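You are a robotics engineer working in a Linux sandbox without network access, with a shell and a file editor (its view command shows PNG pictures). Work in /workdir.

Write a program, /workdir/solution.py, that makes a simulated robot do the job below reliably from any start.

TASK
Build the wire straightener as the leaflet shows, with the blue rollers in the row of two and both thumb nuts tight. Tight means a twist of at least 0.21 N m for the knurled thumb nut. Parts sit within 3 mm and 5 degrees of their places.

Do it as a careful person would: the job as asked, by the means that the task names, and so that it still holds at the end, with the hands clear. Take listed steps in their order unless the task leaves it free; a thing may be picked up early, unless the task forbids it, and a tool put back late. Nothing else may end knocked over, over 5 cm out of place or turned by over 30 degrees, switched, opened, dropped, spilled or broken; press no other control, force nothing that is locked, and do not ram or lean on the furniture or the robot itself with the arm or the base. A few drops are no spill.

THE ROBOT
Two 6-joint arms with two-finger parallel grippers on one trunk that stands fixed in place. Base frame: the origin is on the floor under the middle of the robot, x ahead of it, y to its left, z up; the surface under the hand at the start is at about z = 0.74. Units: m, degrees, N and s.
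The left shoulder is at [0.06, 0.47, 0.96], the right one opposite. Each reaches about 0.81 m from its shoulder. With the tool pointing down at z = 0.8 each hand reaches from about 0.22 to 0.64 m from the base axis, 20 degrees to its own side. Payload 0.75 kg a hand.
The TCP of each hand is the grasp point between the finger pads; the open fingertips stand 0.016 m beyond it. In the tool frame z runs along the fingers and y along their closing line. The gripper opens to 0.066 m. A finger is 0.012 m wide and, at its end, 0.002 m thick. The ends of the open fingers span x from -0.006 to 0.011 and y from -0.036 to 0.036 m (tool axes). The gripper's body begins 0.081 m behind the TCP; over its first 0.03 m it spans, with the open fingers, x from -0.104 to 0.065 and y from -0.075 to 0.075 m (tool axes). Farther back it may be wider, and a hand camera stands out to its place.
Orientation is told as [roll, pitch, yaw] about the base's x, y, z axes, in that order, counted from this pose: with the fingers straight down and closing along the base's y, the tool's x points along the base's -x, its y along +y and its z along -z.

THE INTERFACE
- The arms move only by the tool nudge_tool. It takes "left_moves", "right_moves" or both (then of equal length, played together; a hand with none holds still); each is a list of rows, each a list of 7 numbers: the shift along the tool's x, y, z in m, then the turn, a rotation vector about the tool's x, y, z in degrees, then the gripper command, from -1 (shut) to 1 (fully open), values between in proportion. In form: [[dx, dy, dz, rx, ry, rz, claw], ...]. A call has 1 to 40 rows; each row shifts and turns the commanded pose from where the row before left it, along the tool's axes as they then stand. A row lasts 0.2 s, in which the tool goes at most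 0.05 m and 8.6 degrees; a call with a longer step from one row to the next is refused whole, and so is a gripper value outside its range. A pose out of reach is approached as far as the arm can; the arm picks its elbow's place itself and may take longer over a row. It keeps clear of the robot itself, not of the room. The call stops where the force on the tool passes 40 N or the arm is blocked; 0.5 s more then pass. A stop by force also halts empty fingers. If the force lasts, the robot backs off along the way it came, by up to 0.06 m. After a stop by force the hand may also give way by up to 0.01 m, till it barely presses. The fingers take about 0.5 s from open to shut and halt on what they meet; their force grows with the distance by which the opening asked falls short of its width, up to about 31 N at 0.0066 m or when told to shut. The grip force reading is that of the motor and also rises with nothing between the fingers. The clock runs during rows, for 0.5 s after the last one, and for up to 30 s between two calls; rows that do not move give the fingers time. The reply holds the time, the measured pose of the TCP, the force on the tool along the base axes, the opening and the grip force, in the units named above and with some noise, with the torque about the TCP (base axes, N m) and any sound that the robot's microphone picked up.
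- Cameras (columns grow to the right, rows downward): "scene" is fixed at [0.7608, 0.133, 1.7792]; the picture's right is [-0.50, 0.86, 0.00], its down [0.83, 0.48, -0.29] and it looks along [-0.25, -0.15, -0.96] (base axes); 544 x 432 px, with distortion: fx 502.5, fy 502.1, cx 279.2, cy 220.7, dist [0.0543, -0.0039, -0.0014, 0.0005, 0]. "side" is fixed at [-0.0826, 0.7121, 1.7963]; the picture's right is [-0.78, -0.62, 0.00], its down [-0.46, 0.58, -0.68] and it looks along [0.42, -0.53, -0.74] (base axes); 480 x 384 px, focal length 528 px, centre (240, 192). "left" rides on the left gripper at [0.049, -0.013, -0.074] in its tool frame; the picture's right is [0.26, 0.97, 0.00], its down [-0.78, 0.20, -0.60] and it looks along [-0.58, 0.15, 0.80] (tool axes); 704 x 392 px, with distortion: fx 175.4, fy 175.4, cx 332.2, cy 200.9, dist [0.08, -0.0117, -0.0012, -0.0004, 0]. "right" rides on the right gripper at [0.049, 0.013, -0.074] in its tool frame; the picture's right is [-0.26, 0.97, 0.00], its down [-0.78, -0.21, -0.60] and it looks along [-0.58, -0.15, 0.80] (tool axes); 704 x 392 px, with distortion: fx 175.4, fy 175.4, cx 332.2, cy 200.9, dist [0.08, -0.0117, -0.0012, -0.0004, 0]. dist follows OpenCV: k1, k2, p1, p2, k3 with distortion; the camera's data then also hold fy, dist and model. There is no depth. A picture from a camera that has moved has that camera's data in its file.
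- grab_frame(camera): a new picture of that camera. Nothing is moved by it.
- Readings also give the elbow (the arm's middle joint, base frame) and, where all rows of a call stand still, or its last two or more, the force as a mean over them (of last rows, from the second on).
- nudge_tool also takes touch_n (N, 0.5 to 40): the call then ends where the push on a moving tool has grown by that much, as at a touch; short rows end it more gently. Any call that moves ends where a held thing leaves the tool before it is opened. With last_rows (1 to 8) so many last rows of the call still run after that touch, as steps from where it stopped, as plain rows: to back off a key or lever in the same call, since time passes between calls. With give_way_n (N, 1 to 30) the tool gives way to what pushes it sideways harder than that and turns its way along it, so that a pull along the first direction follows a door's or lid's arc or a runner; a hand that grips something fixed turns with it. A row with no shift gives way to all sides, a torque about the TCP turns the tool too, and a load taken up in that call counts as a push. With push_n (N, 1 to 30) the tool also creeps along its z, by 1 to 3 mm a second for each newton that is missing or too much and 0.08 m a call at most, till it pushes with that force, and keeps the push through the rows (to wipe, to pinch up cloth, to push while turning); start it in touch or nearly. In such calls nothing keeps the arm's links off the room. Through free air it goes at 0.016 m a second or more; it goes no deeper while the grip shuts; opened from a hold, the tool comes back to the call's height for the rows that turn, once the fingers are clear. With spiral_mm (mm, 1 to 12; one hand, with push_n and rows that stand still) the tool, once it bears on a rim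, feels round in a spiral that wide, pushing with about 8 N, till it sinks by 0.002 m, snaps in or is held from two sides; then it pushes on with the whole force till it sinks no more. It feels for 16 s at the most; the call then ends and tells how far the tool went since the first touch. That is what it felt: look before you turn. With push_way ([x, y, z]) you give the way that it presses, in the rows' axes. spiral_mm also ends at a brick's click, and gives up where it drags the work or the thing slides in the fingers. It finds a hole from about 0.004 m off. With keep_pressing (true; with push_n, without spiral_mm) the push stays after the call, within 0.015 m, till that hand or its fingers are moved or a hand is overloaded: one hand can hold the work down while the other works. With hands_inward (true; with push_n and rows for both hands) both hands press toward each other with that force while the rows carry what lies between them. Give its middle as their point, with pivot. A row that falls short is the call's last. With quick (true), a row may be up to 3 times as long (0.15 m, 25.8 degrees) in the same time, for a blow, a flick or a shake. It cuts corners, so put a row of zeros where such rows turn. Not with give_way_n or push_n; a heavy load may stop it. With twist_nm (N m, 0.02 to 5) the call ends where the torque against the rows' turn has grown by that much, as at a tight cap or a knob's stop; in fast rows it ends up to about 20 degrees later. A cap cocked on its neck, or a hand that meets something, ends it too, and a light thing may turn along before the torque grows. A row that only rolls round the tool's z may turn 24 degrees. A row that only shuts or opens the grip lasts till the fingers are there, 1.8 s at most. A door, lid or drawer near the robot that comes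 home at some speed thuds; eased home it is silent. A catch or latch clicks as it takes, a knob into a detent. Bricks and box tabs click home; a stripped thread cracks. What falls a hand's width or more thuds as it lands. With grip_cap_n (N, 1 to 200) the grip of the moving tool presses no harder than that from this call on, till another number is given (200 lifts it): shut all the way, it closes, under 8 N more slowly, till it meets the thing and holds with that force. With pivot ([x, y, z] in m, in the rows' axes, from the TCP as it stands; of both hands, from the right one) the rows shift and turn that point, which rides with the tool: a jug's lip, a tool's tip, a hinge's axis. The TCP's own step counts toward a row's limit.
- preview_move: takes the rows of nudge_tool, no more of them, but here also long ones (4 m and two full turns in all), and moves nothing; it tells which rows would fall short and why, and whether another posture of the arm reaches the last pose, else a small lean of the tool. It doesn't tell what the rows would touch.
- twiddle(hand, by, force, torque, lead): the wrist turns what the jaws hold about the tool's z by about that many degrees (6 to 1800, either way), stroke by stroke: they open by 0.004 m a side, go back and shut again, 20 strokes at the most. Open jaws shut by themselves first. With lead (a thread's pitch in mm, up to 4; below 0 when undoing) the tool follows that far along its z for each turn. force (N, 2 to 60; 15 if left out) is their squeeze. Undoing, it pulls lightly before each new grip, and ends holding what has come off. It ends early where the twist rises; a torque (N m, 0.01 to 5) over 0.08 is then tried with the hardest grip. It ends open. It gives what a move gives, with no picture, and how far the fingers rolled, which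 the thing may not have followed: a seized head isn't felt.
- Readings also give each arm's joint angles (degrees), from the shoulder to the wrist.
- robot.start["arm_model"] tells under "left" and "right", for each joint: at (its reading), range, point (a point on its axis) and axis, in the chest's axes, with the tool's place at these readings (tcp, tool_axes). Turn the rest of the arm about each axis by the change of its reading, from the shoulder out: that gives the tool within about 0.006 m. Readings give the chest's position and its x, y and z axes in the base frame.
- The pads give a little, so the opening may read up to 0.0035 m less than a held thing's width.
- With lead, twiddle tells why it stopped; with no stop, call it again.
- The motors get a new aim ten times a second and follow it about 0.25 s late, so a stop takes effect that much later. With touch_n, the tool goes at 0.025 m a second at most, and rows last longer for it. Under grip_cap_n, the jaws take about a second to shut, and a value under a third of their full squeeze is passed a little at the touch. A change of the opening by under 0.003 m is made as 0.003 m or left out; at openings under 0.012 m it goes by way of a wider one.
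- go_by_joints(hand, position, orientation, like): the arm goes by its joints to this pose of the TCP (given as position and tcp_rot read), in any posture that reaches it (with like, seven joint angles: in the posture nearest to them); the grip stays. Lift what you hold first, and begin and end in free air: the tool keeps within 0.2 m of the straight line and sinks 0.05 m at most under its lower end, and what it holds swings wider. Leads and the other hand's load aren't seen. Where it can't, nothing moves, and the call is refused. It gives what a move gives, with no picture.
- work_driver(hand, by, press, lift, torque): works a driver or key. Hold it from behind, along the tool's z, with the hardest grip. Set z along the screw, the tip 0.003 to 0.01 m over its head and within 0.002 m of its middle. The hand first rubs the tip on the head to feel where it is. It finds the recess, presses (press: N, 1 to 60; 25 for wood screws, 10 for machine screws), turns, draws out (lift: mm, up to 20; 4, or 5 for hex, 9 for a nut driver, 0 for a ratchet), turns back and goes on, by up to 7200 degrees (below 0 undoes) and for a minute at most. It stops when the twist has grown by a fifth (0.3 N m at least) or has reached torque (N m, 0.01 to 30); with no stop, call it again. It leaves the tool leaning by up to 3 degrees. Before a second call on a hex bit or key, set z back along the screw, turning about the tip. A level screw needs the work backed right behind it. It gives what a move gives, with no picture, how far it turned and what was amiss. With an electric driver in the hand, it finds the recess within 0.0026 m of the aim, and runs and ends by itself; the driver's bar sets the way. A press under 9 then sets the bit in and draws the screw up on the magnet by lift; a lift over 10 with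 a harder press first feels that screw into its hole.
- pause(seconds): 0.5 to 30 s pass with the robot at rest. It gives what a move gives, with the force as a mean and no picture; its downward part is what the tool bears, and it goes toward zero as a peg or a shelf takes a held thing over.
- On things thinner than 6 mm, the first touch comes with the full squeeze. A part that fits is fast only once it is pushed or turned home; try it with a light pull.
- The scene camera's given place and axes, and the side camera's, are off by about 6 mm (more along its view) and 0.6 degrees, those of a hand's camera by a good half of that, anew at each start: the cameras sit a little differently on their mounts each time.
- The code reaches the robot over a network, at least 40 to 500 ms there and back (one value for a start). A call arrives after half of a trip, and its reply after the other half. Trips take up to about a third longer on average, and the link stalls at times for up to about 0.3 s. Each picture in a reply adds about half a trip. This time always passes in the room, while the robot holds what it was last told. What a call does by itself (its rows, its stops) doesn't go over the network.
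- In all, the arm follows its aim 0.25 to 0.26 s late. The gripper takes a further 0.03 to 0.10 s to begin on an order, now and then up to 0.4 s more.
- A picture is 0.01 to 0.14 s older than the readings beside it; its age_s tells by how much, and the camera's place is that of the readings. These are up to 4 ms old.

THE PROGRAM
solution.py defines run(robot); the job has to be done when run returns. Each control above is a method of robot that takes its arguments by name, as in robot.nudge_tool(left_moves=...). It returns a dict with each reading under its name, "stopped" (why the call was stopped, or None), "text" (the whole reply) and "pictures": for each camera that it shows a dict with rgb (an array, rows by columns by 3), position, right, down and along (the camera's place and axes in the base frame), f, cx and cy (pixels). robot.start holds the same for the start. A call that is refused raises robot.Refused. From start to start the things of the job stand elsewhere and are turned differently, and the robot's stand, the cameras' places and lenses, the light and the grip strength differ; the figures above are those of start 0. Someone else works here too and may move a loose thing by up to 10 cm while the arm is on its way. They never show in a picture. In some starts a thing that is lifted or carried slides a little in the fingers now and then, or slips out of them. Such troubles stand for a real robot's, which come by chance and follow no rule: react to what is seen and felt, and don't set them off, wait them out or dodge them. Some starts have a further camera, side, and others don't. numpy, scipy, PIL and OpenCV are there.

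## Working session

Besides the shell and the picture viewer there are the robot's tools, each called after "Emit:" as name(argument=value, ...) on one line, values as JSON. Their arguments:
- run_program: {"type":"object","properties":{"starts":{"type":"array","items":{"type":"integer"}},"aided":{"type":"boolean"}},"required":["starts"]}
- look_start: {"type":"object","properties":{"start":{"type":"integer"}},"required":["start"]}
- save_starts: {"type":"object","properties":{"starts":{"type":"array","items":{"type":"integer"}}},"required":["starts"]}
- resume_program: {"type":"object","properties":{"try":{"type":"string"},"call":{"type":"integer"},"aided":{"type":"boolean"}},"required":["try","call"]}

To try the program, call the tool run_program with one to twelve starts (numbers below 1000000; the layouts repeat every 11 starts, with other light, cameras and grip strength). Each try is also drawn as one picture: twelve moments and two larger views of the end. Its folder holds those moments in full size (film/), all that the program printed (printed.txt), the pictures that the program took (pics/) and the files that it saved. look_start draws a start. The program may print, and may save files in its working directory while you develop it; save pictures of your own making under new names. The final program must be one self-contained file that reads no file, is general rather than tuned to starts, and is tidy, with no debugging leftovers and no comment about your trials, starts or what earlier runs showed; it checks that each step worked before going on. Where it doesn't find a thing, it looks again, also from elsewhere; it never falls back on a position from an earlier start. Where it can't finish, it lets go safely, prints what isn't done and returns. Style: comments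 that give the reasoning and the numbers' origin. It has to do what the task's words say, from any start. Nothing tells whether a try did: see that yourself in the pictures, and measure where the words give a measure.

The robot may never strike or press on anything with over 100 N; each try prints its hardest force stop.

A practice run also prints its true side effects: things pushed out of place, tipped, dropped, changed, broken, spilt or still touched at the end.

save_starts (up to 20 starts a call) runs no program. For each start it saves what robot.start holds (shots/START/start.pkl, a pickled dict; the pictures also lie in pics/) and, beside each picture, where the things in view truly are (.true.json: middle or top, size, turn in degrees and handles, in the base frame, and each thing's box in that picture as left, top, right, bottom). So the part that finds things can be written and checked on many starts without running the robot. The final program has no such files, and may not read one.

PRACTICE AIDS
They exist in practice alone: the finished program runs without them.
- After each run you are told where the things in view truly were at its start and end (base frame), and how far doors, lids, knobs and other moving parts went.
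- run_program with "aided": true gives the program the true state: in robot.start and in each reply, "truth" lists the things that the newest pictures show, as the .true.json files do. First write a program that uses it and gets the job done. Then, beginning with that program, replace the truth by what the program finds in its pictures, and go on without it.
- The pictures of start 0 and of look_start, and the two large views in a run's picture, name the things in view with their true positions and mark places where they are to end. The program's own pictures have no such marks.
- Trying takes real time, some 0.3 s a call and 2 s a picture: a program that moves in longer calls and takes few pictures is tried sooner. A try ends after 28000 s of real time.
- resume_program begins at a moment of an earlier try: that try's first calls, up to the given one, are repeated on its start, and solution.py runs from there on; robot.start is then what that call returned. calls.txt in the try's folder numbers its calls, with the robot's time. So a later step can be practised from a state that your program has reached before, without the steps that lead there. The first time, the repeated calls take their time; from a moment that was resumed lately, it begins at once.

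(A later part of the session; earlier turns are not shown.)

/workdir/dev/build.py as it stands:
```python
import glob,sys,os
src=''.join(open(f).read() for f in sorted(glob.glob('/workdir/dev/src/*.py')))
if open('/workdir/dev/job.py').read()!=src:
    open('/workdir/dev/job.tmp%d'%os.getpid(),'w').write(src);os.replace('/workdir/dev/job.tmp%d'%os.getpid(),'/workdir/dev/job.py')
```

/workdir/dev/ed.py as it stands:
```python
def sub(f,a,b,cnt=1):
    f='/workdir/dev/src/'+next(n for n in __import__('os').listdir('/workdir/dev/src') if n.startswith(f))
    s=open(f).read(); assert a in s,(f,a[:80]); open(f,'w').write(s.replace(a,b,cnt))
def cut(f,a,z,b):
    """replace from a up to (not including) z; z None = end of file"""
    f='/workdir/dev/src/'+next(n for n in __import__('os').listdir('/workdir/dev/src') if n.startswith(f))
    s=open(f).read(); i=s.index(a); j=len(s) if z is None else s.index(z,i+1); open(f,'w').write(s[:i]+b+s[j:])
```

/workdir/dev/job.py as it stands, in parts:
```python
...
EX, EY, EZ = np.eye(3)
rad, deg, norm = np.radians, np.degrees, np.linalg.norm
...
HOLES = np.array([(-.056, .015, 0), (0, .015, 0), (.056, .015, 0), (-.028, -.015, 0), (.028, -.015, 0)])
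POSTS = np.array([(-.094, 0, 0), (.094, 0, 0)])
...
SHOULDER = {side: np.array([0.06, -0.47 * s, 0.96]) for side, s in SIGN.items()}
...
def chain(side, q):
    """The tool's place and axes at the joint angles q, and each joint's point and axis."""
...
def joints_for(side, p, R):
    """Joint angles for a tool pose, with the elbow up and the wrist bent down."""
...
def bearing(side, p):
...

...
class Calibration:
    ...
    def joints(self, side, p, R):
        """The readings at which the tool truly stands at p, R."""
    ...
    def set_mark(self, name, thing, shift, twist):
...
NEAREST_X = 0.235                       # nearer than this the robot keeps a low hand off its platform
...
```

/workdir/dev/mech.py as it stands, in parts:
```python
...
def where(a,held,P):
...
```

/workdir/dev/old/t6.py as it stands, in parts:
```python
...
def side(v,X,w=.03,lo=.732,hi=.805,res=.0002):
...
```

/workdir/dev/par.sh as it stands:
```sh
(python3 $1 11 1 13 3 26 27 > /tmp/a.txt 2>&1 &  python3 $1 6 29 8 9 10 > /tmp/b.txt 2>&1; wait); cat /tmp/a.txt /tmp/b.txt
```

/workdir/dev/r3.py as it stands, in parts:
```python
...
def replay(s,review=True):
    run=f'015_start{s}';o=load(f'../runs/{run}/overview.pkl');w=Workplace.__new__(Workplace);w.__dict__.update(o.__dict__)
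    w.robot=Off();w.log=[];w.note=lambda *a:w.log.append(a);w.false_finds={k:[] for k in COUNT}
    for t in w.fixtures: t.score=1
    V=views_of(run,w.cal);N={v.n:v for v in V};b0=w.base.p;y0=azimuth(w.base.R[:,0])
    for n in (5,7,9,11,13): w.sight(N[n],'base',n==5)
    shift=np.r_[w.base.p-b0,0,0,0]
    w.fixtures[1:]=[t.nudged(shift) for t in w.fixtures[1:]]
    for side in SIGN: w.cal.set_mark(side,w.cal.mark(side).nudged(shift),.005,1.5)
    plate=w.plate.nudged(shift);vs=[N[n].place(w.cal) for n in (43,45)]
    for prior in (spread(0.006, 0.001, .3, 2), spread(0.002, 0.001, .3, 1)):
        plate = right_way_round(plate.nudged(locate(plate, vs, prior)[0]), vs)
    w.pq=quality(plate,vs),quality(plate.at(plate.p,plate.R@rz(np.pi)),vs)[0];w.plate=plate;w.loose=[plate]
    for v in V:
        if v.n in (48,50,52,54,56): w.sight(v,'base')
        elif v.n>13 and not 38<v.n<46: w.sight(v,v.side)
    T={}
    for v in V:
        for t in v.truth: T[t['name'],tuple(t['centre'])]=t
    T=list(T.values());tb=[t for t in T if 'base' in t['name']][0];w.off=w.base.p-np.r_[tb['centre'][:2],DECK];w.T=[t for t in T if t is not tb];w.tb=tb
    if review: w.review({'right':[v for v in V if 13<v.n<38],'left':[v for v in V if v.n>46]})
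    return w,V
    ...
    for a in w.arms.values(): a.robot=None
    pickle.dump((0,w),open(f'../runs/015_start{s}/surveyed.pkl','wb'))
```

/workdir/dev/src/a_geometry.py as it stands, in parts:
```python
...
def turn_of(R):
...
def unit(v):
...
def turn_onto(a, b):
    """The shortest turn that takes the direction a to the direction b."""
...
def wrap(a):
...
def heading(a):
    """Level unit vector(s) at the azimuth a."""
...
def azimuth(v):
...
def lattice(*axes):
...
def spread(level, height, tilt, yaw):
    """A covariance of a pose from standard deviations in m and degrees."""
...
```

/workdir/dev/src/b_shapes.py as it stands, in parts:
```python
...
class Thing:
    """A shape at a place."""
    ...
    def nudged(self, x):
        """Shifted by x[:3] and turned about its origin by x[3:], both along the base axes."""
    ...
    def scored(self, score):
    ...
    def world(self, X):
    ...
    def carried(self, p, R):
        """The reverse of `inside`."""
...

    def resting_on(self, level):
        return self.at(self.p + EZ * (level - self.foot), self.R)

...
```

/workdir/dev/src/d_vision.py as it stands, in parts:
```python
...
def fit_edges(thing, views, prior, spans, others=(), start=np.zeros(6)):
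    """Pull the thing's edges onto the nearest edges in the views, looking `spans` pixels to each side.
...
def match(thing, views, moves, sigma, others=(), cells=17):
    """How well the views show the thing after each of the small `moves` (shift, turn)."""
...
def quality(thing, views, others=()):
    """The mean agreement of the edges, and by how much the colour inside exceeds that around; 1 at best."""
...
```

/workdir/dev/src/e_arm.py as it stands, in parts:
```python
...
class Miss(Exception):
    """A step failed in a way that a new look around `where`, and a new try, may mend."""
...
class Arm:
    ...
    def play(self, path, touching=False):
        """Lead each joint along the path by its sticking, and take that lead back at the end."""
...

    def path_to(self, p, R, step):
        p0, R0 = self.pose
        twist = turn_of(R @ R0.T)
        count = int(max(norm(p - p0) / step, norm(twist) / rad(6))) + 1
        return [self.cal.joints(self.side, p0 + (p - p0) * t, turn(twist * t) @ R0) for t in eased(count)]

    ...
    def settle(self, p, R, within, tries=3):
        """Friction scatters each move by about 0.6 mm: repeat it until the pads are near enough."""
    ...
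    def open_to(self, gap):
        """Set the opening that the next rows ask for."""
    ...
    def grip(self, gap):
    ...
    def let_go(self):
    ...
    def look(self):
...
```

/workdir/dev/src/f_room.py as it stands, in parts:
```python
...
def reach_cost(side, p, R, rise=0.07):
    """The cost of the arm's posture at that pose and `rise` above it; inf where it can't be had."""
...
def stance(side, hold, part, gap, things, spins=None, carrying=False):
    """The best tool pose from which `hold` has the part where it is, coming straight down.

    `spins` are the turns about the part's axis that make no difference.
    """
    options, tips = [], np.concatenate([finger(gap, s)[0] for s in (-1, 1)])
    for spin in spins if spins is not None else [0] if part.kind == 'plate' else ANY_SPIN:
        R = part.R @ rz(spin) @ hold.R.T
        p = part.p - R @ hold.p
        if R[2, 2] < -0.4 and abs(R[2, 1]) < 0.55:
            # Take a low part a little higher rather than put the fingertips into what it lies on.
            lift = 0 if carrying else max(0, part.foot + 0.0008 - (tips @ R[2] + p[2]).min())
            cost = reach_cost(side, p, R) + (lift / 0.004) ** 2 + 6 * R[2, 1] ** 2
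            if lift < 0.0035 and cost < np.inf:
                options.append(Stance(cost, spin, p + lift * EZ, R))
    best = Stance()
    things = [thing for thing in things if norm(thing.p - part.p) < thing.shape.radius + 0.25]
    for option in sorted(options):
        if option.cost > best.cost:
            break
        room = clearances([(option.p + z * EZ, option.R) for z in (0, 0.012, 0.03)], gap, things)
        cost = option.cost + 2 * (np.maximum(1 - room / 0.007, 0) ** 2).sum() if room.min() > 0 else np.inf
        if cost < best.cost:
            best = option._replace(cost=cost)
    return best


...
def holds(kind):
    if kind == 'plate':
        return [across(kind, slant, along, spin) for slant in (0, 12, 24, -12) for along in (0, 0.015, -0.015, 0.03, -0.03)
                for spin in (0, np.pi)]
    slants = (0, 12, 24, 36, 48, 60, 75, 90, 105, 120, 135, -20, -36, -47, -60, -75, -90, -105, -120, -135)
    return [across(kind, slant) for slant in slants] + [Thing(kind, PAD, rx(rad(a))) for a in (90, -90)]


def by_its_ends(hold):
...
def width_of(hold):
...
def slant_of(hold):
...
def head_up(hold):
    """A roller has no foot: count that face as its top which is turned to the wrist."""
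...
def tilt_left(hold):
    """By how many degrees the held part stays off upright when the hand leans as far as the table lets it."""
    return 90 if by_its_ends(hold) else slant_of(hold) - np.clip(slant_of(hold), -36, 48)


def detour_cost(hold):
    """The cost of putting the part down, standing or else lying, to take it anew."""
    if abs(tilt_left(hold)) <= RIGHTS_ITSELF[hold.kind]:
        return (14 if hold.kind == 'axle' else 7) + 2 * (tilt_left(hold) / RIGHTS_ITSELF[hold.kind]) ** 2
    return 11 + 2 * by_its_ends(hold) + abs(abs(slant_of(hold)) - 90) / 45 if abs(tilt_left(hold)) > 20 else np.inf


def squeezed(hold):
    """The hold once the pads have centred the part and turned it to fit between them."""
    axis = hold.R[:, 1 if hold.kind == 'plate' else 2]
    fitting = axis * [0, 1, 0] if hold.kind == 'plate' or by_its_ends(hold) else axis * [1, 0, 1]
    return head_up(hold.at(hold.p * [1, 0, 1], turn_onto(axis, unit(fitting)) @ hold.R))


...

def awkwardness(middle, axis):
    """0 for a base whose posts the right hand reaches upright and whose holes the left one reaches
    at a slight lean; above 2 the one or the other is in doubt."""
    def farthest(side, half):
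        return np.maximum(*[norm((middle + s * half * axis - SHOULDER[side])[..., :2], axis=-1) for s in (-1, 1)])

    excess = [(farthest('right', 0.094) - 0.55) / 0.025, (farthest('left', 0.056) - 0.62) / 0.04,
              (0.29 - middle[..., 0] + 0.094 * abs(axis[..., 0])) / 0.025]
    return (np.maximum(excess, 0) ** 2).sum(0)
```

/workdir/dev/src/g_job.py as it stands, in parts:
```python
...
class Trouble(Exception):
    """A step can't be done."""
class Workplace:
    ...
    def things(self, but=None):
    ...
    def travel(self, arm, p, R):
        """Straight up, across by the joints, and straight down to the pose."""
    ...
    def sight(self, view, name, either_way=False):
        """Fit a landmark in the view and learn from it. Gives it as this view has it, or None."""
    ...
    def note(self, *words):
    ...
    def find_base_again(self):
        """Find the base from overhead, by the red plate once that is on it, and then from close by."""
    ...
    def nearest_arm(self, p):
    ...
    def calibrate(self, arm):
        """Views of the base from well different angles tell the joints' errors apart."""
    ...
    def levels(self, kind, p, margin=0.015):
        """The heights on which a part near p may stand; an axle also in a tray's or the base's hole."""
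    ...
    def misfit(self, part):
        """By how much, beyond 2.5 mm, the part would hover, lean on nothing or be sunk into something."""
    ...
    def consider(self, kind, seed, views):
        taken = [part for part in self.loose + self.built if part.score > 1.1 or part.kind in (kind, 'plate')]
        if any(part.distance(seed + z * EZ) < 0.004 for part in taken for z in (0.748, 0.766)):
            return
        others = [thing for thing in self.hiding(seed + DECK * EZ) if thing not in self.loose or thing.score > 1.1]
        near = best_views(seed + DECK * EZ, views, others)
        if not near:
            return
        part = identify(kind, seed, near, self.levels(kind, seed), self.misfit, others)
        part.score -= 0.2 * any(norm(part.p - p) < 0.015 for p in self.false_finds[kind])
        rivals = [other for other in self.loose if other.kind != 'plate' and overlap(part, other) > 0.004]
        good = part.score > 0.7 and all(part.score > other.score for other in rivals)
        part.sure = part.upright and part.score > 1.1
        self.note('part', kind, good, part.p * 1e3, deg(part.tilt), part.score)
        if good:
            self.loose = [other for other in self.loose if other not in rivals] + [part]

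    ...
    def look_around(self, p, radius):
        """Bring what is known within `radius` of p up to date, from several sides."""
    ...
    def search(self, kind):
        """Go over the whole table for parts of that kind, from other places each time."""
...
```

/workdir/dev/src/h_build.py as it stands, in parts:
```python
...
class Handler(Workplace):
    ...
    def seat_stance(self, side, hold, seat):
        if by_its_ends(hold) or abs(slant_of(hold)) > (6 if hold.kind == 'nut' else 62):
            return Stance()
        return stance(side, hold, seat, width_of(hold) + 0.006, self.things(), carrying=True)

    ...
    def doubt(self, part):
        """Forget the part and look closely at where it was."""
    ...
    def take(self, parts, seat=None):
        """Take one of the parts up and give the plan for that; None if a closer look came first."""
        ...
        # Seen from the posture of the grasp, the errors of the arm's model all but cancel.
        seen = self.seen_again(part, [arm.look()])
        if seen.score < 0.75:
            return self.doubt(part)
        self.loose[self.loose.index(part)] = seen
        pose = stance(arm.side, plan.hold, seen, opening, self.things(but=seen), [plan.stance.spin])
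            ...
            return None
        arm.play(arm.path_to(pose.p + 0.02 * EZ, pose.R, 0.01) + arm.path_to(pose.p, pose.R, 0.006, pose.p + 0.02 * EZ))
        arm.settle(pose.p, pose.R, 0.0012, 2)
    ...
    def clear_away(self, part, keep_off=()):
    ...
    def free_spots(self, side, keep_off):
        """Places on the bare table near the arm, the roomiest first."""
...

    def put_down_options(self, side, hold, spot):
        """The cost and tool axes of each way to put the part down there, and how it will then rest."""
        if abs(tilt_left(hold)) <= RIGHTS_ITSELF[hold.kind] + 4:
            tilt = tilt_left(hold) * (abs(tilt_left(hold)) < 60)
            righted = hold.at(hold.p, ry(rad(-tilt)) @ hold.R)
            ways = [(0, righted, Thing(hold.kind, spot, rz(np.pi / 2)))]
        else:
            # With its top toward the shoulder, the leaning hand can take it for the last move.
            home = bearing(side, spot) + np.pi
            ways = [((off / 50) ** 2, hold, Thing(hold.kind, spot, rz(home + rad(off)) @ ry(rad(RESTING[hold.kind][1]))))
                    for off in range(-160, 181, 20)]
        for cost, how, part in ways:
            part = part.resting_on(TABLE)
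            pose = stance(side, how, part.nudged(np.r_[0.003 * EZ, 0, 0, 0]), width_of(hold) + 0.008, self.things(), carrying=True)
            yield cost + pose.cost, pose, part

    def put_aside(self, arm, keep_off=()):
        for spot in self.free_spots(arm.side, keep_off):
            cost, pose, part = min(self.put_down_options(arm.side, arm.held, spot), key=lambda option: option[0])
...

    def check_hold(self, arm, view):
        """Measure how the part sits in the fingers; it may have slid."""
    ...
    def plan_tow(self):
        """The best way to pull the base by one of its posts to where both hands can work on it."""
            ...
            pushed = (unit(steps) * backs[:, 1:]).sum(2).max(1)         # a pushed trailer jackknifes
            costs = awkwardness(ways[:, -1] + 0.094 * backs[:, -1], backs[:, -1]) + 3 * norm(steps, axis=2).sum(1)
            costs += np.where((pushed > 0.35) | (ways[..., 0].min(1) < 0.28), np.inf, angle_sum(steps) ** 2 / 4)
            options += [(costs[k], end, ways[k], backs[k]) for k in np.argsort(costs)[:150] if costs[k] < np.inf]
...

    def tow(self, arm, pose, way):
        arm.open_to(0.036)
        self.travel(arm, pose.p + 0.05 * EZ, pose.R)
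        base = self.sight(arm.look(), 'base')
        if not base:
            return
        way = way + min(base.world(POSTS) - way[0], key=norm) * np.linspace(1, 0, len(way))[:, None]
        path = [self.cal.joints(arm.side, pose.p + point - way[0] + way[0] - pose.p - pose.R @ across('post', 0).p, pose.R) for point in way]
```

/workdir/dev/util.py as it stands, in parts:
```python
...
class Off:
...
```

```bash
cd /workdir/dev; python3 - <<'E'
from ed import *
cut('h_','    def tow(self',None,'''    def tow(self, arm, pose, way):
        arm.open_to(0.036)
        self.travel(arm, pose.p + 0.05 * EZ, pose.R)
        base = self.sight(arm.look(), 'base')
        if not base:
            return
        error = min(base.world(POSTS) - way[0], key=norm)
        points = pose.p + way - way[0] + error * np.linspace(1, 0, len(way))[:, None]
        arm.line(points[0], pose.R, 0.012)
        arm.grip(0)
        # Under the base's drag the soft joints trail by several degrees: lead them by what they trail.
        lead = np.zeros(6)
        for point in np.r_[points[1:], points[-1:]]:
            goal = self.cal.joints(arm.side, point, pose.R)
            p, R = chain(arm.side, goal + lead)[:2]
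            aim = joints_for(arm.side, np.maximum(p, [NEAREST_X, -1, 0]), R)
            if arm.gap < 0.008 or not arm.play([(arm.aim + aim) / 2, aim], touching=True):
                break
            lead = aim - goal + 0.6 * (goal - arm.q)
            self.note('towing', (arm.pose[0] - point) * 1e3, deg(lead), arm.gap * 1e3)
        arm.let_go()
        arm.grip(0.04)

    def bring_base_near(self):
        """Where it starts, neither hand can stand upright over both posts, as turning a nut needs."""
        for _ in range(8):
            if awkwardness(self.base.p, self.base.R[:, 0]) < 2:
                return
            arm, pose, way, poses, in_the_way = self.plan_tow()
            if in_the_way:
                self.clear_away(in_the_way[0], poses)
            else:
                self.tow(arm, pose, way)
                self.find_base_again()
                other = next(arm for arm in self.arms.values() if arm is not self.nearest_arm(self.base.p))
                self.calibrate(other)
        raise Trouble('the base could not be brought within reach')


# ============================================================================ building

# The height of each part's middle over the base's top, and the heights over that seat at which
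# its bore or pin meets a rim on the way down.
SEATS = {'axle': (0.0105, (0.012,)), 'bush': (0.014, (0.029, 0.02)), 'white': (0.015, (0.026, 0.017)),
         'blue': (0.015, (0.026, 0.017)), 'plate': (0.0275, (0.0175, 0.009)), 'nut': (0.038, (0.011,))}
# The leaflet's steps.
STEPS = [('axle', HOLES), ('bush', HOLES), ('white', HOLES[:3]), ('blue', HOLES[3:]), ('plate', np.zeros((1, 3))), ('nut', POSTS)]
# Side steps for feeling a part onto its place: a sunflower pattern out to 3 mm.
SIDE_STEPS = 0.0007 * np.sqrt(np.arange(18))[:, None] * heading(2.4 * np.arange(18))


class Builder(Handler):

    def open_places(self):
        """The places of the first unfinished step, the farthest from the hand first so that it never reaches over a part."""
        for kind, spots in STEPS:
            done = [part.p for part in self.fitted if part.kind == kind]
            places = [Thing(kind, spot + SEATS[kind][0] * EZ) for spot in spots if all(norm((p - spot)[:2]) > 0.01 for p in done)]
            if places:
                shoulder = SHOULDER['left' if kind in ('axle', 'bush') else 'right']
                return sorted(places, key=lambda place: -norm(self.base.world(place.p) - shoulder))
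        return []

    def build(self):
        failures = 0
        while self.open_places():
            self.note('checkpoint')
            count = len(self.fitted)
            try:
                self.bring_base_near()
                self.fit(self.open_places()[0])
            except Miss as miss:
                self.note('MISS', miss, miss.where * 1e3)
                self.recover(miss.where)
            failures = 0 if len(self.fitted) > count else failures + 1
            if failures > 14:
                raise Trouble(f'a {NAME[self.open_places()[0].kind]} would not go into its place')

    def recover(self, where):
        for arm in self.arms.values():
            if arm.held:
                self.put_aside(arm)
        self.look_around(where, 0.12)

    def fit(self, place):
        """One move toward getting a part of that kind to its place."""
        parts = [part for part in self.loose if part.kind == place.kind]
        if not parts:
            return self.search(place.kind)
        plan = self.take(parts, place.carried(self.base.p, self.base.R))
        if plan and plan.direct:
            self.insert(self.arms[plan.side], place)
        elif plan:
            self.put_aside(self.arms[plan.side])

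    def line_up(self, arm, place):
        """Hover over the place until one picture has both the held part and the base where they should be.

        Gives the seat and the tool's axes for it.
        """
        above = (SEATS[place.kind][1][0] + 0.012) * EZ
        seat = place.carried(self.base.p, self.base.R)
        pose = self.seat_stance(arm.side, arm.held, seat.nudged(np.r_[0.002 * EZ, 0, 0, 0]))
        if pose.cost == np.inf:
            raise Miss(f'the {NAME[place.kind]} lies badly in the fingers', seat.p)
        R = pose.R
        self.travel(arm, seat.p + above - R @ arm.held.p, R)
        for _ in range(4):
            view = arm.look()
            self.check_hold(arm, view)
            base = self.sight(view, 'base')
            if not base:
                self.put_aside(arm)
                self.find_base_again()
                return None
            seat, load = place.carried(base.p, base.R), arm.load
            if place.kind == 'plate':
                R = seat.R @ arm.held.R.T
            else:
                R = turn_onto(R @ arm.held.R[:, 2], EZ) @ R
            self.note('hover', (load.p - seat.p - above) * 1e3, deg(load.tilt))
            if norm((load.p - seat.p)[:2]) < 0.004 and norm(turn_of(R @ arm.pose[1].T)) < rad(4):
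                break
            arm.line(seat.p + above - R @ arm.held.p, R, 0.006)
        return seat, R

    def lower(self, arm, seat, R):
        """Feel the part down past each rim: a few mm of command beyond a rim press only some 6 N."""
        def move(height, aside, step, touching=False):
            arm.line(seat.p + aside + height * EZ - R @ arm.held.p, R, step, touching)
            return arm.load.p - seat.p

        for rim in SEATS[seat.kind][1]:
            for aside in SIDE_STEPS:
                move(rim + 0.003, aside, 0.005)
                arm.settle(seat.p + aside + (rim + 0.003) * EZ - R @ arm.held.p, R, 0.0008, 2)
                before = arm.load.p - seat.p
                at = move(rim - 0.006, aside, 0.003, True)
                self.note('peck', rim * 1e3, before * 1e3, at * 1e3)
                if at[2] < rim - 0.003:
                    break
            else:
                return False
        for deeper in (0.002, 0.005, 0.008):
            at = move(-deeper, at * [1, 1, 0], 0.004, True)
            self.note('down', at * 1e3)
            if at[2] < 0.0015:
                break
        return True

    def insert(self, arm, place):
        for _ in range(2):
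            lined_up = self.line_up(arm, place)
            if not lined_up:
                return
            if place.kind == 'nut':
                return self.screw_on(arm, place, *lined_up)
            if self.lower(arm, *lined_up):
                break
        else:
            raise Miss(f'the {NAME[place.kind]} did not go on', lined_up[0].p)
        arm.let_go()
        p, R = arm.pose
        arm.line(p + 0.05 * EZ, R, 0.012)
        self.check_seated(arm, place)

    def check_seated(self, arm, place):
        """Count the part as fitted if a picture has it on its seat; stuck higher up, it is loose again."""
        view = arm.look()
        base = self.sight(view, 'base') or self.base
        seat, others = place.carried(base.p, base.R), self.built + [base] * (place.kind != 'axle')
        heights = np.arange(0, SEATS[place.kind][1][0] + 0.002, 0.002)
        moves = np.pad(lattice(*[np.linspace(-0.001, 0.001, 3)] * 2).reshape(-1, 2), ((0, 0), (0, 4)))
        raised = [seat.nudged(np.r_[z * EZ, 0, 0, 0]) for z in heights]
        scores = [match(part, [view], moves, 0.8, others, 29).max() for part in raised]
        part = raised[int(np.argmax(scores))]
        part = part.nudged(fit_edges(part, [view], spread(0.0006, 0.001, 1, 0.3), [2, 2], others)[0])
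        edges, colour = quality(part, [view], others)
        self.note('seated', part.kind, (part.p - seat.p) * 1e3, deg(part.tilt), edges, colour, np.round(scores, 2))
        if edges < 0.3:
            raise Miss(f'the {NAME[place.kind]} is not on its seat', seat.p)
        if part.p[2] - seat.p[2] < 0.004:
            self.fitted.append(place)
        else:
            part.sure = True
            self.loose.append(part)

    def screw_on(self, arm, place, seat, R):
        top = SEATS['nut'][1][0]
        p = seat.p + (top + 0.003) * EZ - R @ arm.held.p
        arm.line(p, R, 0.005)
        arm.settle(p, R, 0.0006, 3)
        arm.line(p - 0.007 * EZ, R, 0.002, touching=True)
        self.note('on post', (arm.load.p - seat.p) * 1e3, arm.held.p * 1e3)
        hold, arm.held = arm.held, None
        for _ in range(6):
            arm.take(self.robot.twiddle(hand=arm.side, by=1080, force=20, torque=0.3, lead=1.25))
            arm.aim = arm.q.copy()
            self.note('twiddle', (hold.carried(*arm.pose).p - seat.p) * 1e3, deg(arm.q[5]), arm.gap * 1e3, arm.stopped, arm.text[-400:].split('chest axes')[-1])
            if arm.stopped:
                break
        arm.grip(0.04)
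        p, R = arm.pose
        arm.line(p + 0.05 * EZ, R, 0.012)
        self.check_seated(arm, place)
''')
sub('h_',"arm.path_to(pose.p + 0.02 * EZ, pose.R, 0.01) + arm.path_to(pose.p, pose.R, 0.006, pose.p + 0.02 * EZ))","arm.path_to(over, pose.R, 0.01) + arm.path_to(pose.p, pose.R, 0.007, (over, pose.R)))")
sub('h_',"        arm.play(arm.path_to(over","        over = pose.p + 0.023 * EZ\n        arm.play(arm.path_to(over")
sub('h_',"            costs += np.where((pushed > 0.35) | (ways[..., 0].min(1) < 0.28), np.inf, angle_sum(steps) ** 2 / 4)","            bent = 1 - (unit(steps[:, 0]) * unit(steps[:, -1])).sum(1)\n            costs += np.where((pushed > 0.35) | (ways[..., 0].min(1) < 0.28), np.inf, bent / 2)")
sub('h_',"        return stance(side, hold, seat, width_of(hold) + 0.006, self.things(), carrying=True)","        return stance(side, hold, seat.raised(0.002), width_of(hold) + 0.006, self.things(), carrying=True)")
sub('h_',"seat.nudged(np.r_[0.002 * EZ, 0, 0, 0])","seat")
sub('h_',"part.nudged(np.r_[0.003 * EZ, 0, 0, 0])","part.raised(0.003)")
sub('h_',"seat.nudged(np.r_[z * EZ, 0, 0, 0])","seat.raised(z)")
sub('b_',"""    def resting_on(self, level):
        return self.at(self.p + EZ * (level - self.foot), self.R)""","""    def raised(self, height):
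        return self.at(self.p + height * EZ, self.R)

    def resting_on(self, level):
        return self.raised(level - self.foot)""")
sub('e_',"""    def path_to(self, p, R, step):
        p0, R0 = self.pose""","""    def path_to(self, p, R, step, start=None):
        p0, R0 = start or self.pose""")
E
sed -i 's/w=Workplace.__new__(Workplace)/w=Builder.__new__(Builder)/; s/for t in w.fixtures: t.score=1/for t in w.fixtures: t.score=1;t.sure=False/; s/w.plate=plate;w.loose/w.plate=plate;plate.sure=True;w.loose/' r3.py; sh par.sh r3.py | cut -c1-60
cat > p1.py <<'E'
from util import *
def dry(s):
    w=load(f'../runs/015_start{s}/surveyed.pkl');w.robot=Off();out=[];w.note=lambda *a:out.append(' '.join(map(devjob.fmt,a)));t0=time.time()
    def aside(plan,keep=()):
        w.loose.remove(plan.part);hold=squeezed(plan.hold)
        for spot in w.free_spots(plan.side,keep):
            cost,pose,part=min(w.put_down_options(plan.side,hold,spot),key=lambda o:o[0])
            if cost<np.inf: break
        w.loose.append(part);return '>%.1f%s'%(cost,'' if part.upright else '@%.0f'%deg(wrap(azimuth(part.R[:,2])-bearing(plan.side,spot)-np.pi)))
    def tell(plan): return '%s%.0f:%s%s%.1f'%(plan.part.kind[:2],deg(plan.part.tilt),plan.side[0].upper(),'E/' if by_its_ends(plan.hold) else '%.0f/'%slant_of(plan.hold),plan.cost)
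    for k in range(5):
        if awkwardness(w.base.p,w.base.R[:,0])<2: break
        try: arm,pose,way,poses,block=w.plan_tow()
        except Trouble as e: out.append(str(e));break
        if block:
            plan=w.plan(block[:1]);out.append(tell(plan)+aside(plan,poses) if plan.part else 'STUCK')
        else: w.cal.set_mark('base',poses[-1],.001,1)
    line=[]
    for k in range(40):
        if not w.open_places(): break
        place=w.open_places()[0];parts=[p for p in w.loose if p.kind==place.kind];plan=w.plan(parts,place.carried(w.base.p,w.base.R))
        if not plan.part: line.append('STUCK %s %s %.0f'%(place.kind,parts[0].p*1e3,deg(parts[0].tilt)));w.loose.remove(parts[0]);w.fitted.append(place);continue
        if plan.direct: w.loose.remove(plan.part);w.fitted.append(place);line.append(tell(plan) if plan.cost>3 or plan.part.tilt>.3 or place.kind in('plate',) else '.')
        else: line.append(tell(plan)+aside(plan))
    print('start',s,'%.0fs'%(time.time()-t0));print('  '+'\n  '.join(out+[' '.join(line)]))
for s in map(int,sys.argv[1:]): dry(s)
E
sh par.sh p1.py
```

```text
start 11 52s 275MB yaw -74/-74.0 plate [ 604.5 -318.3  772.6
start 1 59s 315MB yaw 19/19.0 plate [ 608.6 -331.1  768.7] 0
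   axle [399.3 118.4 747.9] d2 103/99 0.79
start 13 56s 315MB yaw 8/8.0 plate [ 588.8 -220.3  769.4] 0.
start 3 58s 315MB yaw 168/168.0 plate [ 599.6 -322.6  771.5]
   axle [596.3  70.1 746.5] d3 99/99 0.97
start 26 57s 316MB yaw 165/165.0 plate [ 611.6 -298.   773.4
   axle [660.5 186.3 749.8] d1 79/75 0.73
start 27 44s 316MB yaw 37/36.0 plate [ 661.3 -378.9  770.3] 
   axle [437.4 226.5 747.7] d2 93/99 0.91
   axle [692.6 199.  762. ] d2 0/0 1.00
start 6 65s 266MB yaw 79/79.0 plate [ 598.4 -212.1  768.3] 0
start 29 56s 311MB yaw -92/-91.0 plate [ 603.2 -325.6  763.8
   axle [393.2 256.3 745.9] d2 99/99 0.96
start 8 58s 311MB yaw 130/130.0 plate [ 599.7 -338.8  771.1]
   axle [554.3 421.9 745.5] d3 99/99 0.97
start 9 60s 311MB yaw 56/56.0 plate [ 604.8 -205.1  771.8] 0
start 10 60s 317MB yaw 0/0.0 plate [ 604.2 -329.4  770.2] 1.
   white [ 532.4 -479.6  759.1] d2 89/90 0.98
start 11 5s
  tow 1.54 left [480.8  80.4 758. ] [285.  10. 758.] [371.6 -26.7 758. ] -23 0.73 []
  . . . . STUCK axle [675.7 160.5 747.9] 99 . . . . . . . . . . pl2:R-0/1.3 . .
start 1 6s
  tow 2.50 left [474.  -36.7 758. ] [ 285. -155.  758.] [ 368.2 -111.3  758. ] 28 1.28 []
  . . . ax103:L90/14.0>1.1@20 ax99:L-90/13.6>0.6@0 ax99:L-90/13.6>0.6@0 ax99:L-90/13.6>0.6@0 ax99:L-90/13.6>0.6@0 ax99:L-90/13.6>0.6@0 ax99:L-90/13.6>0.6@0 ax99:L-90/13.6>0.6@0 ax99:L-90/13.6>0.6@0 ax99:L-90/13.6>0.6@0 ax99:L-90/13.6>0.6@0 ax99:L-90/13.6>0.6@0 ax99:L-90/13.6>0.6@0 ax99:L-90/13.6>0.6@0 ax99:L-90/13.6>0.6@0 ax99:L-90/13.6>0.6@0 ax99:L-90/13.6>0.6@0 ax99:L-90/13.6>0.6@0 ax99:L-90/13.6>0.6@0 ax99:L-90/13.6>0.6@0 ax99:L-90/13.6>0.6@0 ax99:L-90/13.6>0.6@0 ax99:L-90/13.6>0.6@0 ax99:L-90/13.6>0.6@0 ax99:L-90/13.6>0.6@0 ax99:L-90/13.6>0.6@0 ax99:L-90/13.6>0.6@0 ax99:L-90/13.6>0.6@0 ax99:L-90/13.6>0.6@0 ax99:L-90/13.6>0.6@0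 ax99:L-90/13.6>0.6@0 ax99:L-90/13.6>0.6@0 ax99:L-90/13.6>0.6@0 ax99:L-90/13.6>0.6@0 ax99:L-90/13.6>0.6@0 ax99:L-90/13.6>0.6@0 ax99:L-90/13.6>0.6@0
start 13 7s
  tow 5.21 left [457.1  -5.9 758. ] [ 285. -155.  758.] [357.1 -94.7 758. ] 40 1.39 ['blue']
  bl0:R-0/7.9>0.2
  tow 4.01 left [457.1  -5.9 758. ] [ 285. -155.  758.] [357.1 -94.7 758. ] 40 1.39 []
  . . . . . . . bu100:L90/13.2>0.8@-20 bu100:L60/3.4 bu99:L120/15.4>1.3@-40 bu100:L60/3.6 STUCK bush [357.9 383.9 745.5] 98 . . . . . pl0:R-0/1.4 . .
start 3 6s
  tow 2.73 left [466.2 -34.3 758. ] [285. -95. 758.] [378.4 -84.  758. ] -173 1.97 []
  . . . . STUCK axle [596.3  70.1 746.5] 99 . . bu101:L-47/3.1 bu0:L-36/3.7 bu99:L-105/14.7>0.0@0 bu100:L-60/12.9>0.0 . . . . . . pl2:R-0/1.1 . nu0:R-47/11.3>0.4 .
start 26 6s
  tow 4.46 left [582.5  52.2 758. ] [ 285. -155.  758.] [328.9 -71.9 758. ] 62 1.19 ['white']
  wh1:R12/9.0>0.5
  tow 3.26 left [582.5  52.2 758. ] [ 285. -155.  758.] [328.9 -71.9 758. ] 62 1.19 []
  . . . ax99:L60/3.9 ax79:L-105/15.9>0.3@0 ax99:L-90/13.6>0.6@0 ax99:L-90/13.6>0.6@0 ax99:L-90/13.6>0.6@0 ax99:L-90/13.6>0.6@0 ax99:L-90/13.6>0.6@0 ax99:L-90/13.6>0.6@0 ax99:L-90/13.6>0.6@0 ax99:L-90/13.6>0.6@0 ax99:L-90/13.6>0.6@0 ax99:L-90/13.6>0.6@0 ax99:L-90/13.6>0.6@0 ax99:L-90/13.6>0.6@0 ax99:L-90/13.6>0.6@0 ax99:L-90/13.6>0.6@0 ax99:L-90/13.6>0.6@0 ax99:L-90/13.6>0.6@0 ax99:L-90/13.6>0.6@0 ax99:L-90/13.6>0.6@0 ax99:L-90/13.6>0.6@0 ax99:L-90/13.6>0.6@0 ax99:L-90/13.6>0.6@0 ax99:L-90/13.6>0.6@0 ax99:L-90/13.6>0.6@0 ax99:L-90/13.6>0.6@0 ax99:L-90/13.6>0.6@0 ax99:L-90/13.6>0.6@0 ax99:L-90/13.6>0.6@0 ax99:L-90/13.6>0.6@0 ax99:L-90/13.6>0.6@0 ax99:L-90/13.6>0.6@0 ax99:L-90/13.6>0.6@0 ax99:L-90/13.6>0.6@0 ax99:L-90/13.6>0.6@0 ax99:L-90/13.6>0.6@0 ax99:L-90/13.6>0.6@0
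start 27 5s
  tow 2.82 right [ 472.3 -110.7  758. ] [ 285. -140.  758.] [ 372.2 -104.8  758. ] 22 1.57 []
  . . ax93:L-47/3.8 ax101:L120/17.0>1.8@40 ax99:L-90/13.5>0.6@0 ax99:L-90/13.6>0.6@0 ax99:L-90/13.6>0.6@0 ax99:L-90/13.6>0.6@0 ax99:L-90/13.6>0.6@0 ax99:L-90/13.6>0.6@0 ax99:L-90/13.6>0.6@0 ax99:L-90/13.6>0.6@0 ax99:L-90/13.6>0.6@0 ax99:L-90/13.6>0.6@0 ax99:L-90/13.6>0.6@0 ax99:L-90/13.6>0.6@0 ax99:L-90/13.6>0.6@0 ax99:L-90/13.6>0.6@0 ax99:L-90/13.6>0.6@0 ax99:L-90/13.6>0.6@0 ax99:L-90/13.6>0.6@0 ax99:L-90/13.6>0.6@0 ax99:L-90/13.6>0.6@0 ax99:L-90/13.6>0.6@0 ax99:L-90/13.6>0.6@0 ax99:L-90/13.6>0.6@0 ax99:L-90/13.6>0.6@0 ax99:L-90/13.6>0.6@0 ax99:L-90/13.6>0.6@0 ax99:L-90/13.6>0.6@0 ax99:L-90/13.6>0.6@0 ax99:L-90/13.6>0.6@0 ax99:L-90/13.6>0.6@0 ax99:L-90/13.6>0.6@0 ax99:L-90/13.6>0.6@0 ax99:L-90/13.6>0.6@0 ax99:L-90/13.6>0.6@0 ax99:L-90/13.6>0.6@0 ax99:L-90/13.6>0.6@0 ax99:L-90/13.6>0.6@0
start 6 5s
  tow 3.37 left [509. -36. 758.] [ 285. -155.  758.] [345.8 -83.3 758. ] 50 1.44 []
  . . . . . . . . . bu100:L60/3.2 wh39:R24/0.4 . . bl39:R-36/0.7 bl48:R-36/1.3 pl0:R-12/1.9 . .
start 29 5s
  tow 2.78 left [553.6  22.9 758. ] [285.  -5. 758.] [372.8 -38.6 758. ] -21 0.69 []
  . . . STUCK axle [581.2 422.6 745.6] 99 STUCK axle [393.2 256.3 745.9] 99 . . . . . . . . . . pl2:R-0/1.9 . .
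start 8 6s
  tow 2.42 left [513.1  13.8 758. ] [285.  10. 758.] [370.5 -29.  758. ] 156 0.52 []
  . . . . STUCK axle [554.3 421.9 745.5] 99 . . . bu99:L60/2.9 bu99:R-60/12.0>0.0 . . . . bl43:R-0/2.2 bl92:R75/9.6>1.1 . pl1:R-0/1.1 . .
start 9 6s
  tow 3.75 left [568.9 135.4 758. ] [285.  40. 758.] [370.2   0.4 758. ] 155 1.97 []
  . . . . ax98:L120/17.0>1.8@40 ax99:L-90/13.5>0.6@0 ax99:L-90/13.6>0.6@0 ax99:L-90/13.6>0.6@0 ax99:L-90/13.6>0.6@0 ax99:L-90/13.6>0.6@0 ax99:L-90/13.6>0.6@0 ax99:L-90/13.6>0.6@0 ax99:L-90/13.6>0.6@0 ax99:L-90/13.6>0.6@0 ax99:L-90/13.6>0.6@0 ax99:L-90/13.6>0.6@0 ax99:L-90/13.6>0.6@0 ax99:L-90/13.6>0.6@0 ax99:L-90/13.6>0.6@0 ax99:L-90/13.6>0.6@0 ax99:L-90/13.6>0.6@0 ax99:L-90/13.6>0.6@0 ax99:L-90/13.6>0.6@0 ax99:L-90/13.6>0.6@0 ax99:L-90/13.6>0.6@0 ax99:L-90/13.6>0.6@0 ax99:L-90/13.6>0.6@0 ax99:L-90/13.6>0.6@0 ax99:L-90/13.6>0.6@0 ax99:L-90/13.6>0.6@0 ax99:L-90/13.6>0.6@0 ax99:L-90/13.6>0.6@0 ax99:L-90/13.6>0.6@0 ax99:L-90/13.6>0.6@0 ax99:L-90/13.6>0.6@0 ax99:L-90/13.6>0.6@0 ax99:L-90/13.6>0.6@0 ax99:L-90/13.6>0.6@0 ax99:L-90/13.6>0.6@0 ax99:L-90/13.6>0.6@0
start 10 6s
  tow 2.38 left [458.7  -3.5 758. ] [ 285. -140.  758.] [369.9 -99.6 758. ] 25 1.38 []
  . . . . ax99:L120/15.9>1.8@40 ax99:L-90/13.5>0.6@0 ax99:L-90/13.6>0.6@0 ax99:L-90/13.6>0.6@0 ax99:L-90/13.6>0.6@0 ax99:L-90/13.6>0.6@0 ax99:L-90/13.6>0.6@0 ax99:L-90/13.6>0.6@0 ax99:L-90/13.6>0.6@0 ax99:L-90/13.6>0.6@0 ax99:L-90/13.6>0.6@0 ax99:L-90/13.6>0.6@0 ax99:L-90/13.6>0.6@0 ax99:L-90/13.6>0.6@0 ax99:L-90/13.6>0.6@0 ax99:L-90/13.6>0.6@0 ax99:L-90/13.6>0.6@0 ax99:L-90/13.6>0.6@0 ax99:L-90/13.6>0.6@0 ax99:L-90/13.6>0.6@0 ax99:L-90/13.6>0.6@0 ax99:L-90/13.6>0.6@0 ax99:L-90/13.6>0.6@0 ax99:L-90/13.6>0.6@0 ax99:L-90/13.6>0.6@0 ax99:L-90/13.6>0.6@0 ax99:L-90/13.6>0.6@0 ax99:L-90/13.6>0.6@0 ax99:L-90/13.6>0.6@0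 ax99:L-90/13.6>0.6@0 ax99:L-90/13.6>0.6@0 ax99:L-90/13.6>0.6@0 ax99:L-90/13.6>0.6@0 ax99:L-90/13.6>0.6@0 ax99:L-90/13.6>0.6@0 ax99:L-90/13.6>0.6@0
```

```bash
cd /workdir/dev; python3 - <<'E'
from ed import *
sub('f_',"slants = (0, 12, 24, 36, 48, 60, 75,","slants = (0, 12, 24, 36, 48, 63, 75,")
sub('f_',"    return 90 if by_its_ends(hold) else slant_of(hold) - np.clip(slant_of(hold), -36, 48)","""    limits = (-47, 63) if hold.kind == 'axle' else (-36, 52)        # the axle is held higher up
    return 90 if by_its_ends(hold) else slant_of(hold) - np.clip(slant_of(hold), *limits)""")
cut('f_','def detour_cost','def squeezed','''def stands_up(hold, slack=0):
    return abs(tilt_left(hold)) <= RIGHTS_ITSELF[hold.kind] + slack


def detour_cost(hold):
    """The cost of putting the part down, standing or else lying, to take it anew."""
    if stands_up(hold):
        return 6 + 2 * (tilt_left(hold) / RIGHTS_ITSELF[hold.kind]) ** 2
    return 14 + 2 * by_its_ends(hold) + abs(abs(slant_of(hold)) - 90) / 45 if abs(slant_of(hold)) > 55 or by_its_ends(hold) else np.inf


''')
sub('f_',"lift = 0 if carrying else max(0, part.foot + 0.0008 -","lift = 0 if carrying else max(0, max(part.foot, TABLE) + 0.001 -")
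sub('f_',"cost = reach_cost(side, p, R) + (lift","cost = reach_cost(side, p, R, min(0.07, 0.85 - p[2])) + (lift")
cut('f_','def awkwardness',None,'''def awkwardness(middle, axis):
    """0 for a base whose posts the right hand reaches upright and whose holes the left one reaches
    at a slight lean; above 1 the one or the other is in doubt."""
    def farthest(side, half):
        return np.maximum(*[norm((middle + s * half * axis - SHOULDER[side])[..., :2], axis=-1) for s in (-1, 1)])

    excess = [(farthest('right', 0.094) - 0.545) / 0.035, (farthest('left', 0.056) - 0.62) / 0.08,
              (0.29 - middle[..., 0] + 0.094 * abs(axis[..., 0])) / 0.03]
    return (np.maximum(excess, 0) ** 2).sum(0)


''')
sub('h_',"costs = awkwardness(ways","costs = 4 * awkwardness(ways")
sub('h_',"self.base.R[:, 0]) < 2:","self.base.R[:, 0]) < 1:")
sub('h_',"(6 if hold.kind == 'nut' else 62)","(6 if hold.kind == 'nut' else 66)")
cut('h_','    def put_down_options','    def put_aside','''    def put_down_options(self, side, hold, spot):
        """The cost and tool pose of each way to put the part down there, and how it will then rest."""
        things, gap = self.things(), width_of(hold) + 0.008
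        if stands_up(hold, slack=4):
            part = Thing(hold.kind, spot, rz(np.pi / 2)).resting_on(TABLE)
            righted = hold.at(hold.p, ry(-rad(tilt_left(hold)) * (hold.kind != 'axle')) @ hold.R)
            pose = stance(side, righted, part.raised(0.003), gap, things, carrying=True)
            yield pose.cost, pose, part
        elif hold.kind != 'plate':
            for way in rad(np.arange(0, 360, 20)):
                part = Thing(hold.kind, spot, rz(way) @ ry(rad(RESTING[hold.kind][1]))).resting_on(TABLE)
                pose = stance(side, hold, part.raised(0.003), gap, things, carrying=True)
                # Lay it so that it can be stood up from the next hold.
                onward = [detour_cost(head_up(then)) + stance(side, then, part, width_of(then) + 0.01, things).cost
                          for then in holds(hold.kind) if pose.cost < np.inf and stands_up(head_up(then))]
                yield pose.cost + min(onward + [20]), pose, part

''')
sub('g_',"""        part.sure = part.upright and part.score > 1.1
""","""        if self.misfit(part) == 0:
            part = part.resting_on(min(self.levels(kind, part.p, 0.02), key=lambda level: abs(level - part.foot))).scored(part.score)
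        part.sure = part.upright and part.score > 1.1
""")
E
sed -i 's/w.base.R\[:,0\])<2/w.base.R[:,0])<1/; s/range(40)/range(30)/' p1.py; sed -i "s/^    def aside/    w.loose=[p if p.kind=='plate' else p.resting_on(min((TABLE,DECK,DECK-.012)[:2+(p.kind=='axle' and p.upright)],key=lambda l:abs(l-p.foot))) for p in w.loose]\n    def aside/" p1.py;  sh par.sh p1.py | cut -c1-330
```

```text
start 11 5s
  tow 2.93 left [480.8  80.4 758. ] [285.  10. 758.] [371.6 -26.7 758. ] -23 0.53 []
  . . . . STUCK axle [675.7 160.5 748. ] 99 . . . . . . . . . . pl2:R-0/1.3 . .
start 1 6s
  tow 3.24 left [474.  -36.7 758. ] [ 285. -155.  758.] [ 368.2 -111.3  758. ] 28 0.50 []
  . . . ax103:L90/16.4>7.9@142 ax99:L63/2.8 ax98:L120/18.5>8.4@102 ax99:L-47/2.6 . . . . . wh39:R36/0.7 . . . . pl1:R-0/1.1 . .
start 13 7s
  tow 6.79 left [457.1  -5.9 758. ] [ 285. -155.  758.] [357.1 -94.7 758. ] 40 0.74 ['blue']
  bl0:R-0/7.0>0.2
  tow 5.59 left [457.1  -5.9 758. ] [ 285. -155.  758.] [357.1 -94.7 758. ] 40 0.74 []
  . . . . . . . bu98:L75/10.8>0.5 . bu100:L75/11.1>0.5 . bu99:L120/18.0>7.7@102 bu100:L-47/2.2 . . . . . pl0:R-0/1.5 . .
start 3 6s
  tow 3.73 left [466.2 -34.3 758. ] [ 285. -140.  758.] [ 375.7 -115.5  758. ] -165 0.69 []
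  . . . . STUCK axle [596.3  70.1 748. ] 99 . bu101:L-47/2.8 bu0:L-36/3.3 bu0:L-36/3.5 bu99:L-105/17.3>7.5@102 bu100:L-47/2.3 . . . . . pl2:R-0/1.1 . .
start 26 7s
  tow 6.35 left [582.5  52.2 758. ] [ 285. -155.  758.] [328.9 -71.9 758. ] 62 0.77 ['white']
  wh1:R12/7.5>0.5
  tow 5.15 left [582.5  52.2 758. ] [ 285. -155.  758.] [328.9 -71.9 758. ] 62 0.77 []
  . . . ax99:L63/4.1 ax79:L-105/18.5>8.0@102 ax99:L-47/3.4 . . . . bu98:L120/17.7>7.7@102 bu100:L-47/3.0 . . . . . pl2:R-0/1.4 . .
start 27 4s
  tow 3.35 right [ 472.3 -110.7  758. ] [ 285. -170.  758.] [ 368.7 -127.2  758. ] 27 0.52 []
  . . ax93:L-47/3.4 STUCK axle [711.2 363.9 748.4] 101 STUCK axle [571.1  35.3 748.4] 101 . . . bu99:L-47/2.3 bu100:L-47/2.5 . . . . . STUCK plate [ 661.3 -378.9  770.3] 1 . .
start 6 5s
  tow 4.33 left [509. -36. 758.] [ 285. -170.  758.] [343.6 -96.5 758. ] 51 0.53 []
  . . . . . . . . . bu100:L63/2.9 wh39:R24/0.4 . . bl39:R-36/0.7 bl48:R-36/1.2 pl0:R-12/2.0 . .
start 29 5s
  tow 2.95 left [553.6  22.9 758. ] [285.  -5. 758.] [369.7 -45.8 758. ] -26 0.18 []
  . . . ax99:L63/3.0 ax99:L63/3.0 . . . . . . . . . . pl2:R-0/1.9 . .
start 8 6s
  tow 3.28 left [513.1  13.8 758. ] [285. -35. 758.] [374.7 -63.2 758. ] 163 0.37 []
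  . . . . ax99:L-47/2.6 . . . bu99:L63/4.3 bu99:R-60/9.9>0.0 . . . . bl43:R-0/2.1 bl92:R75/8.2>1.2 . pl1:R-0/1.1 . .
start 9 6s
  tow 5.27 right [463.8 -20.5 758. ] [ 285. -185.  758.] [ 341.6 -110.   758. ] 53 0.48 ['blue']
  bl0:R-0/7.1>0.2
  tow 4.07 right [463.8 -20.5 758. ] [ 285. -185.  758.] [ 341.6 -110.   758. ] 53 0.48 []
  . . . . STUCK axle [636.5 181.1 747.9] 98 . . . . . . . . bl46:R-36/1.1 . pl1:R-12/3.1 . .
start 10 6s
  tow 3.27 left [458.7  -3.5 758. ] [ 285. -155.  758.] [ 368.  -110.9  758. ] 28 0.50 []
  . . . . ax99:L120/18.7>8.4@102 ax99:L-47/2.6 . . . . bu100:L75/10.7>0.5 . . . wh89:R-120/6.6>0.8 . . . pl1:R-0/1.2 . .
```

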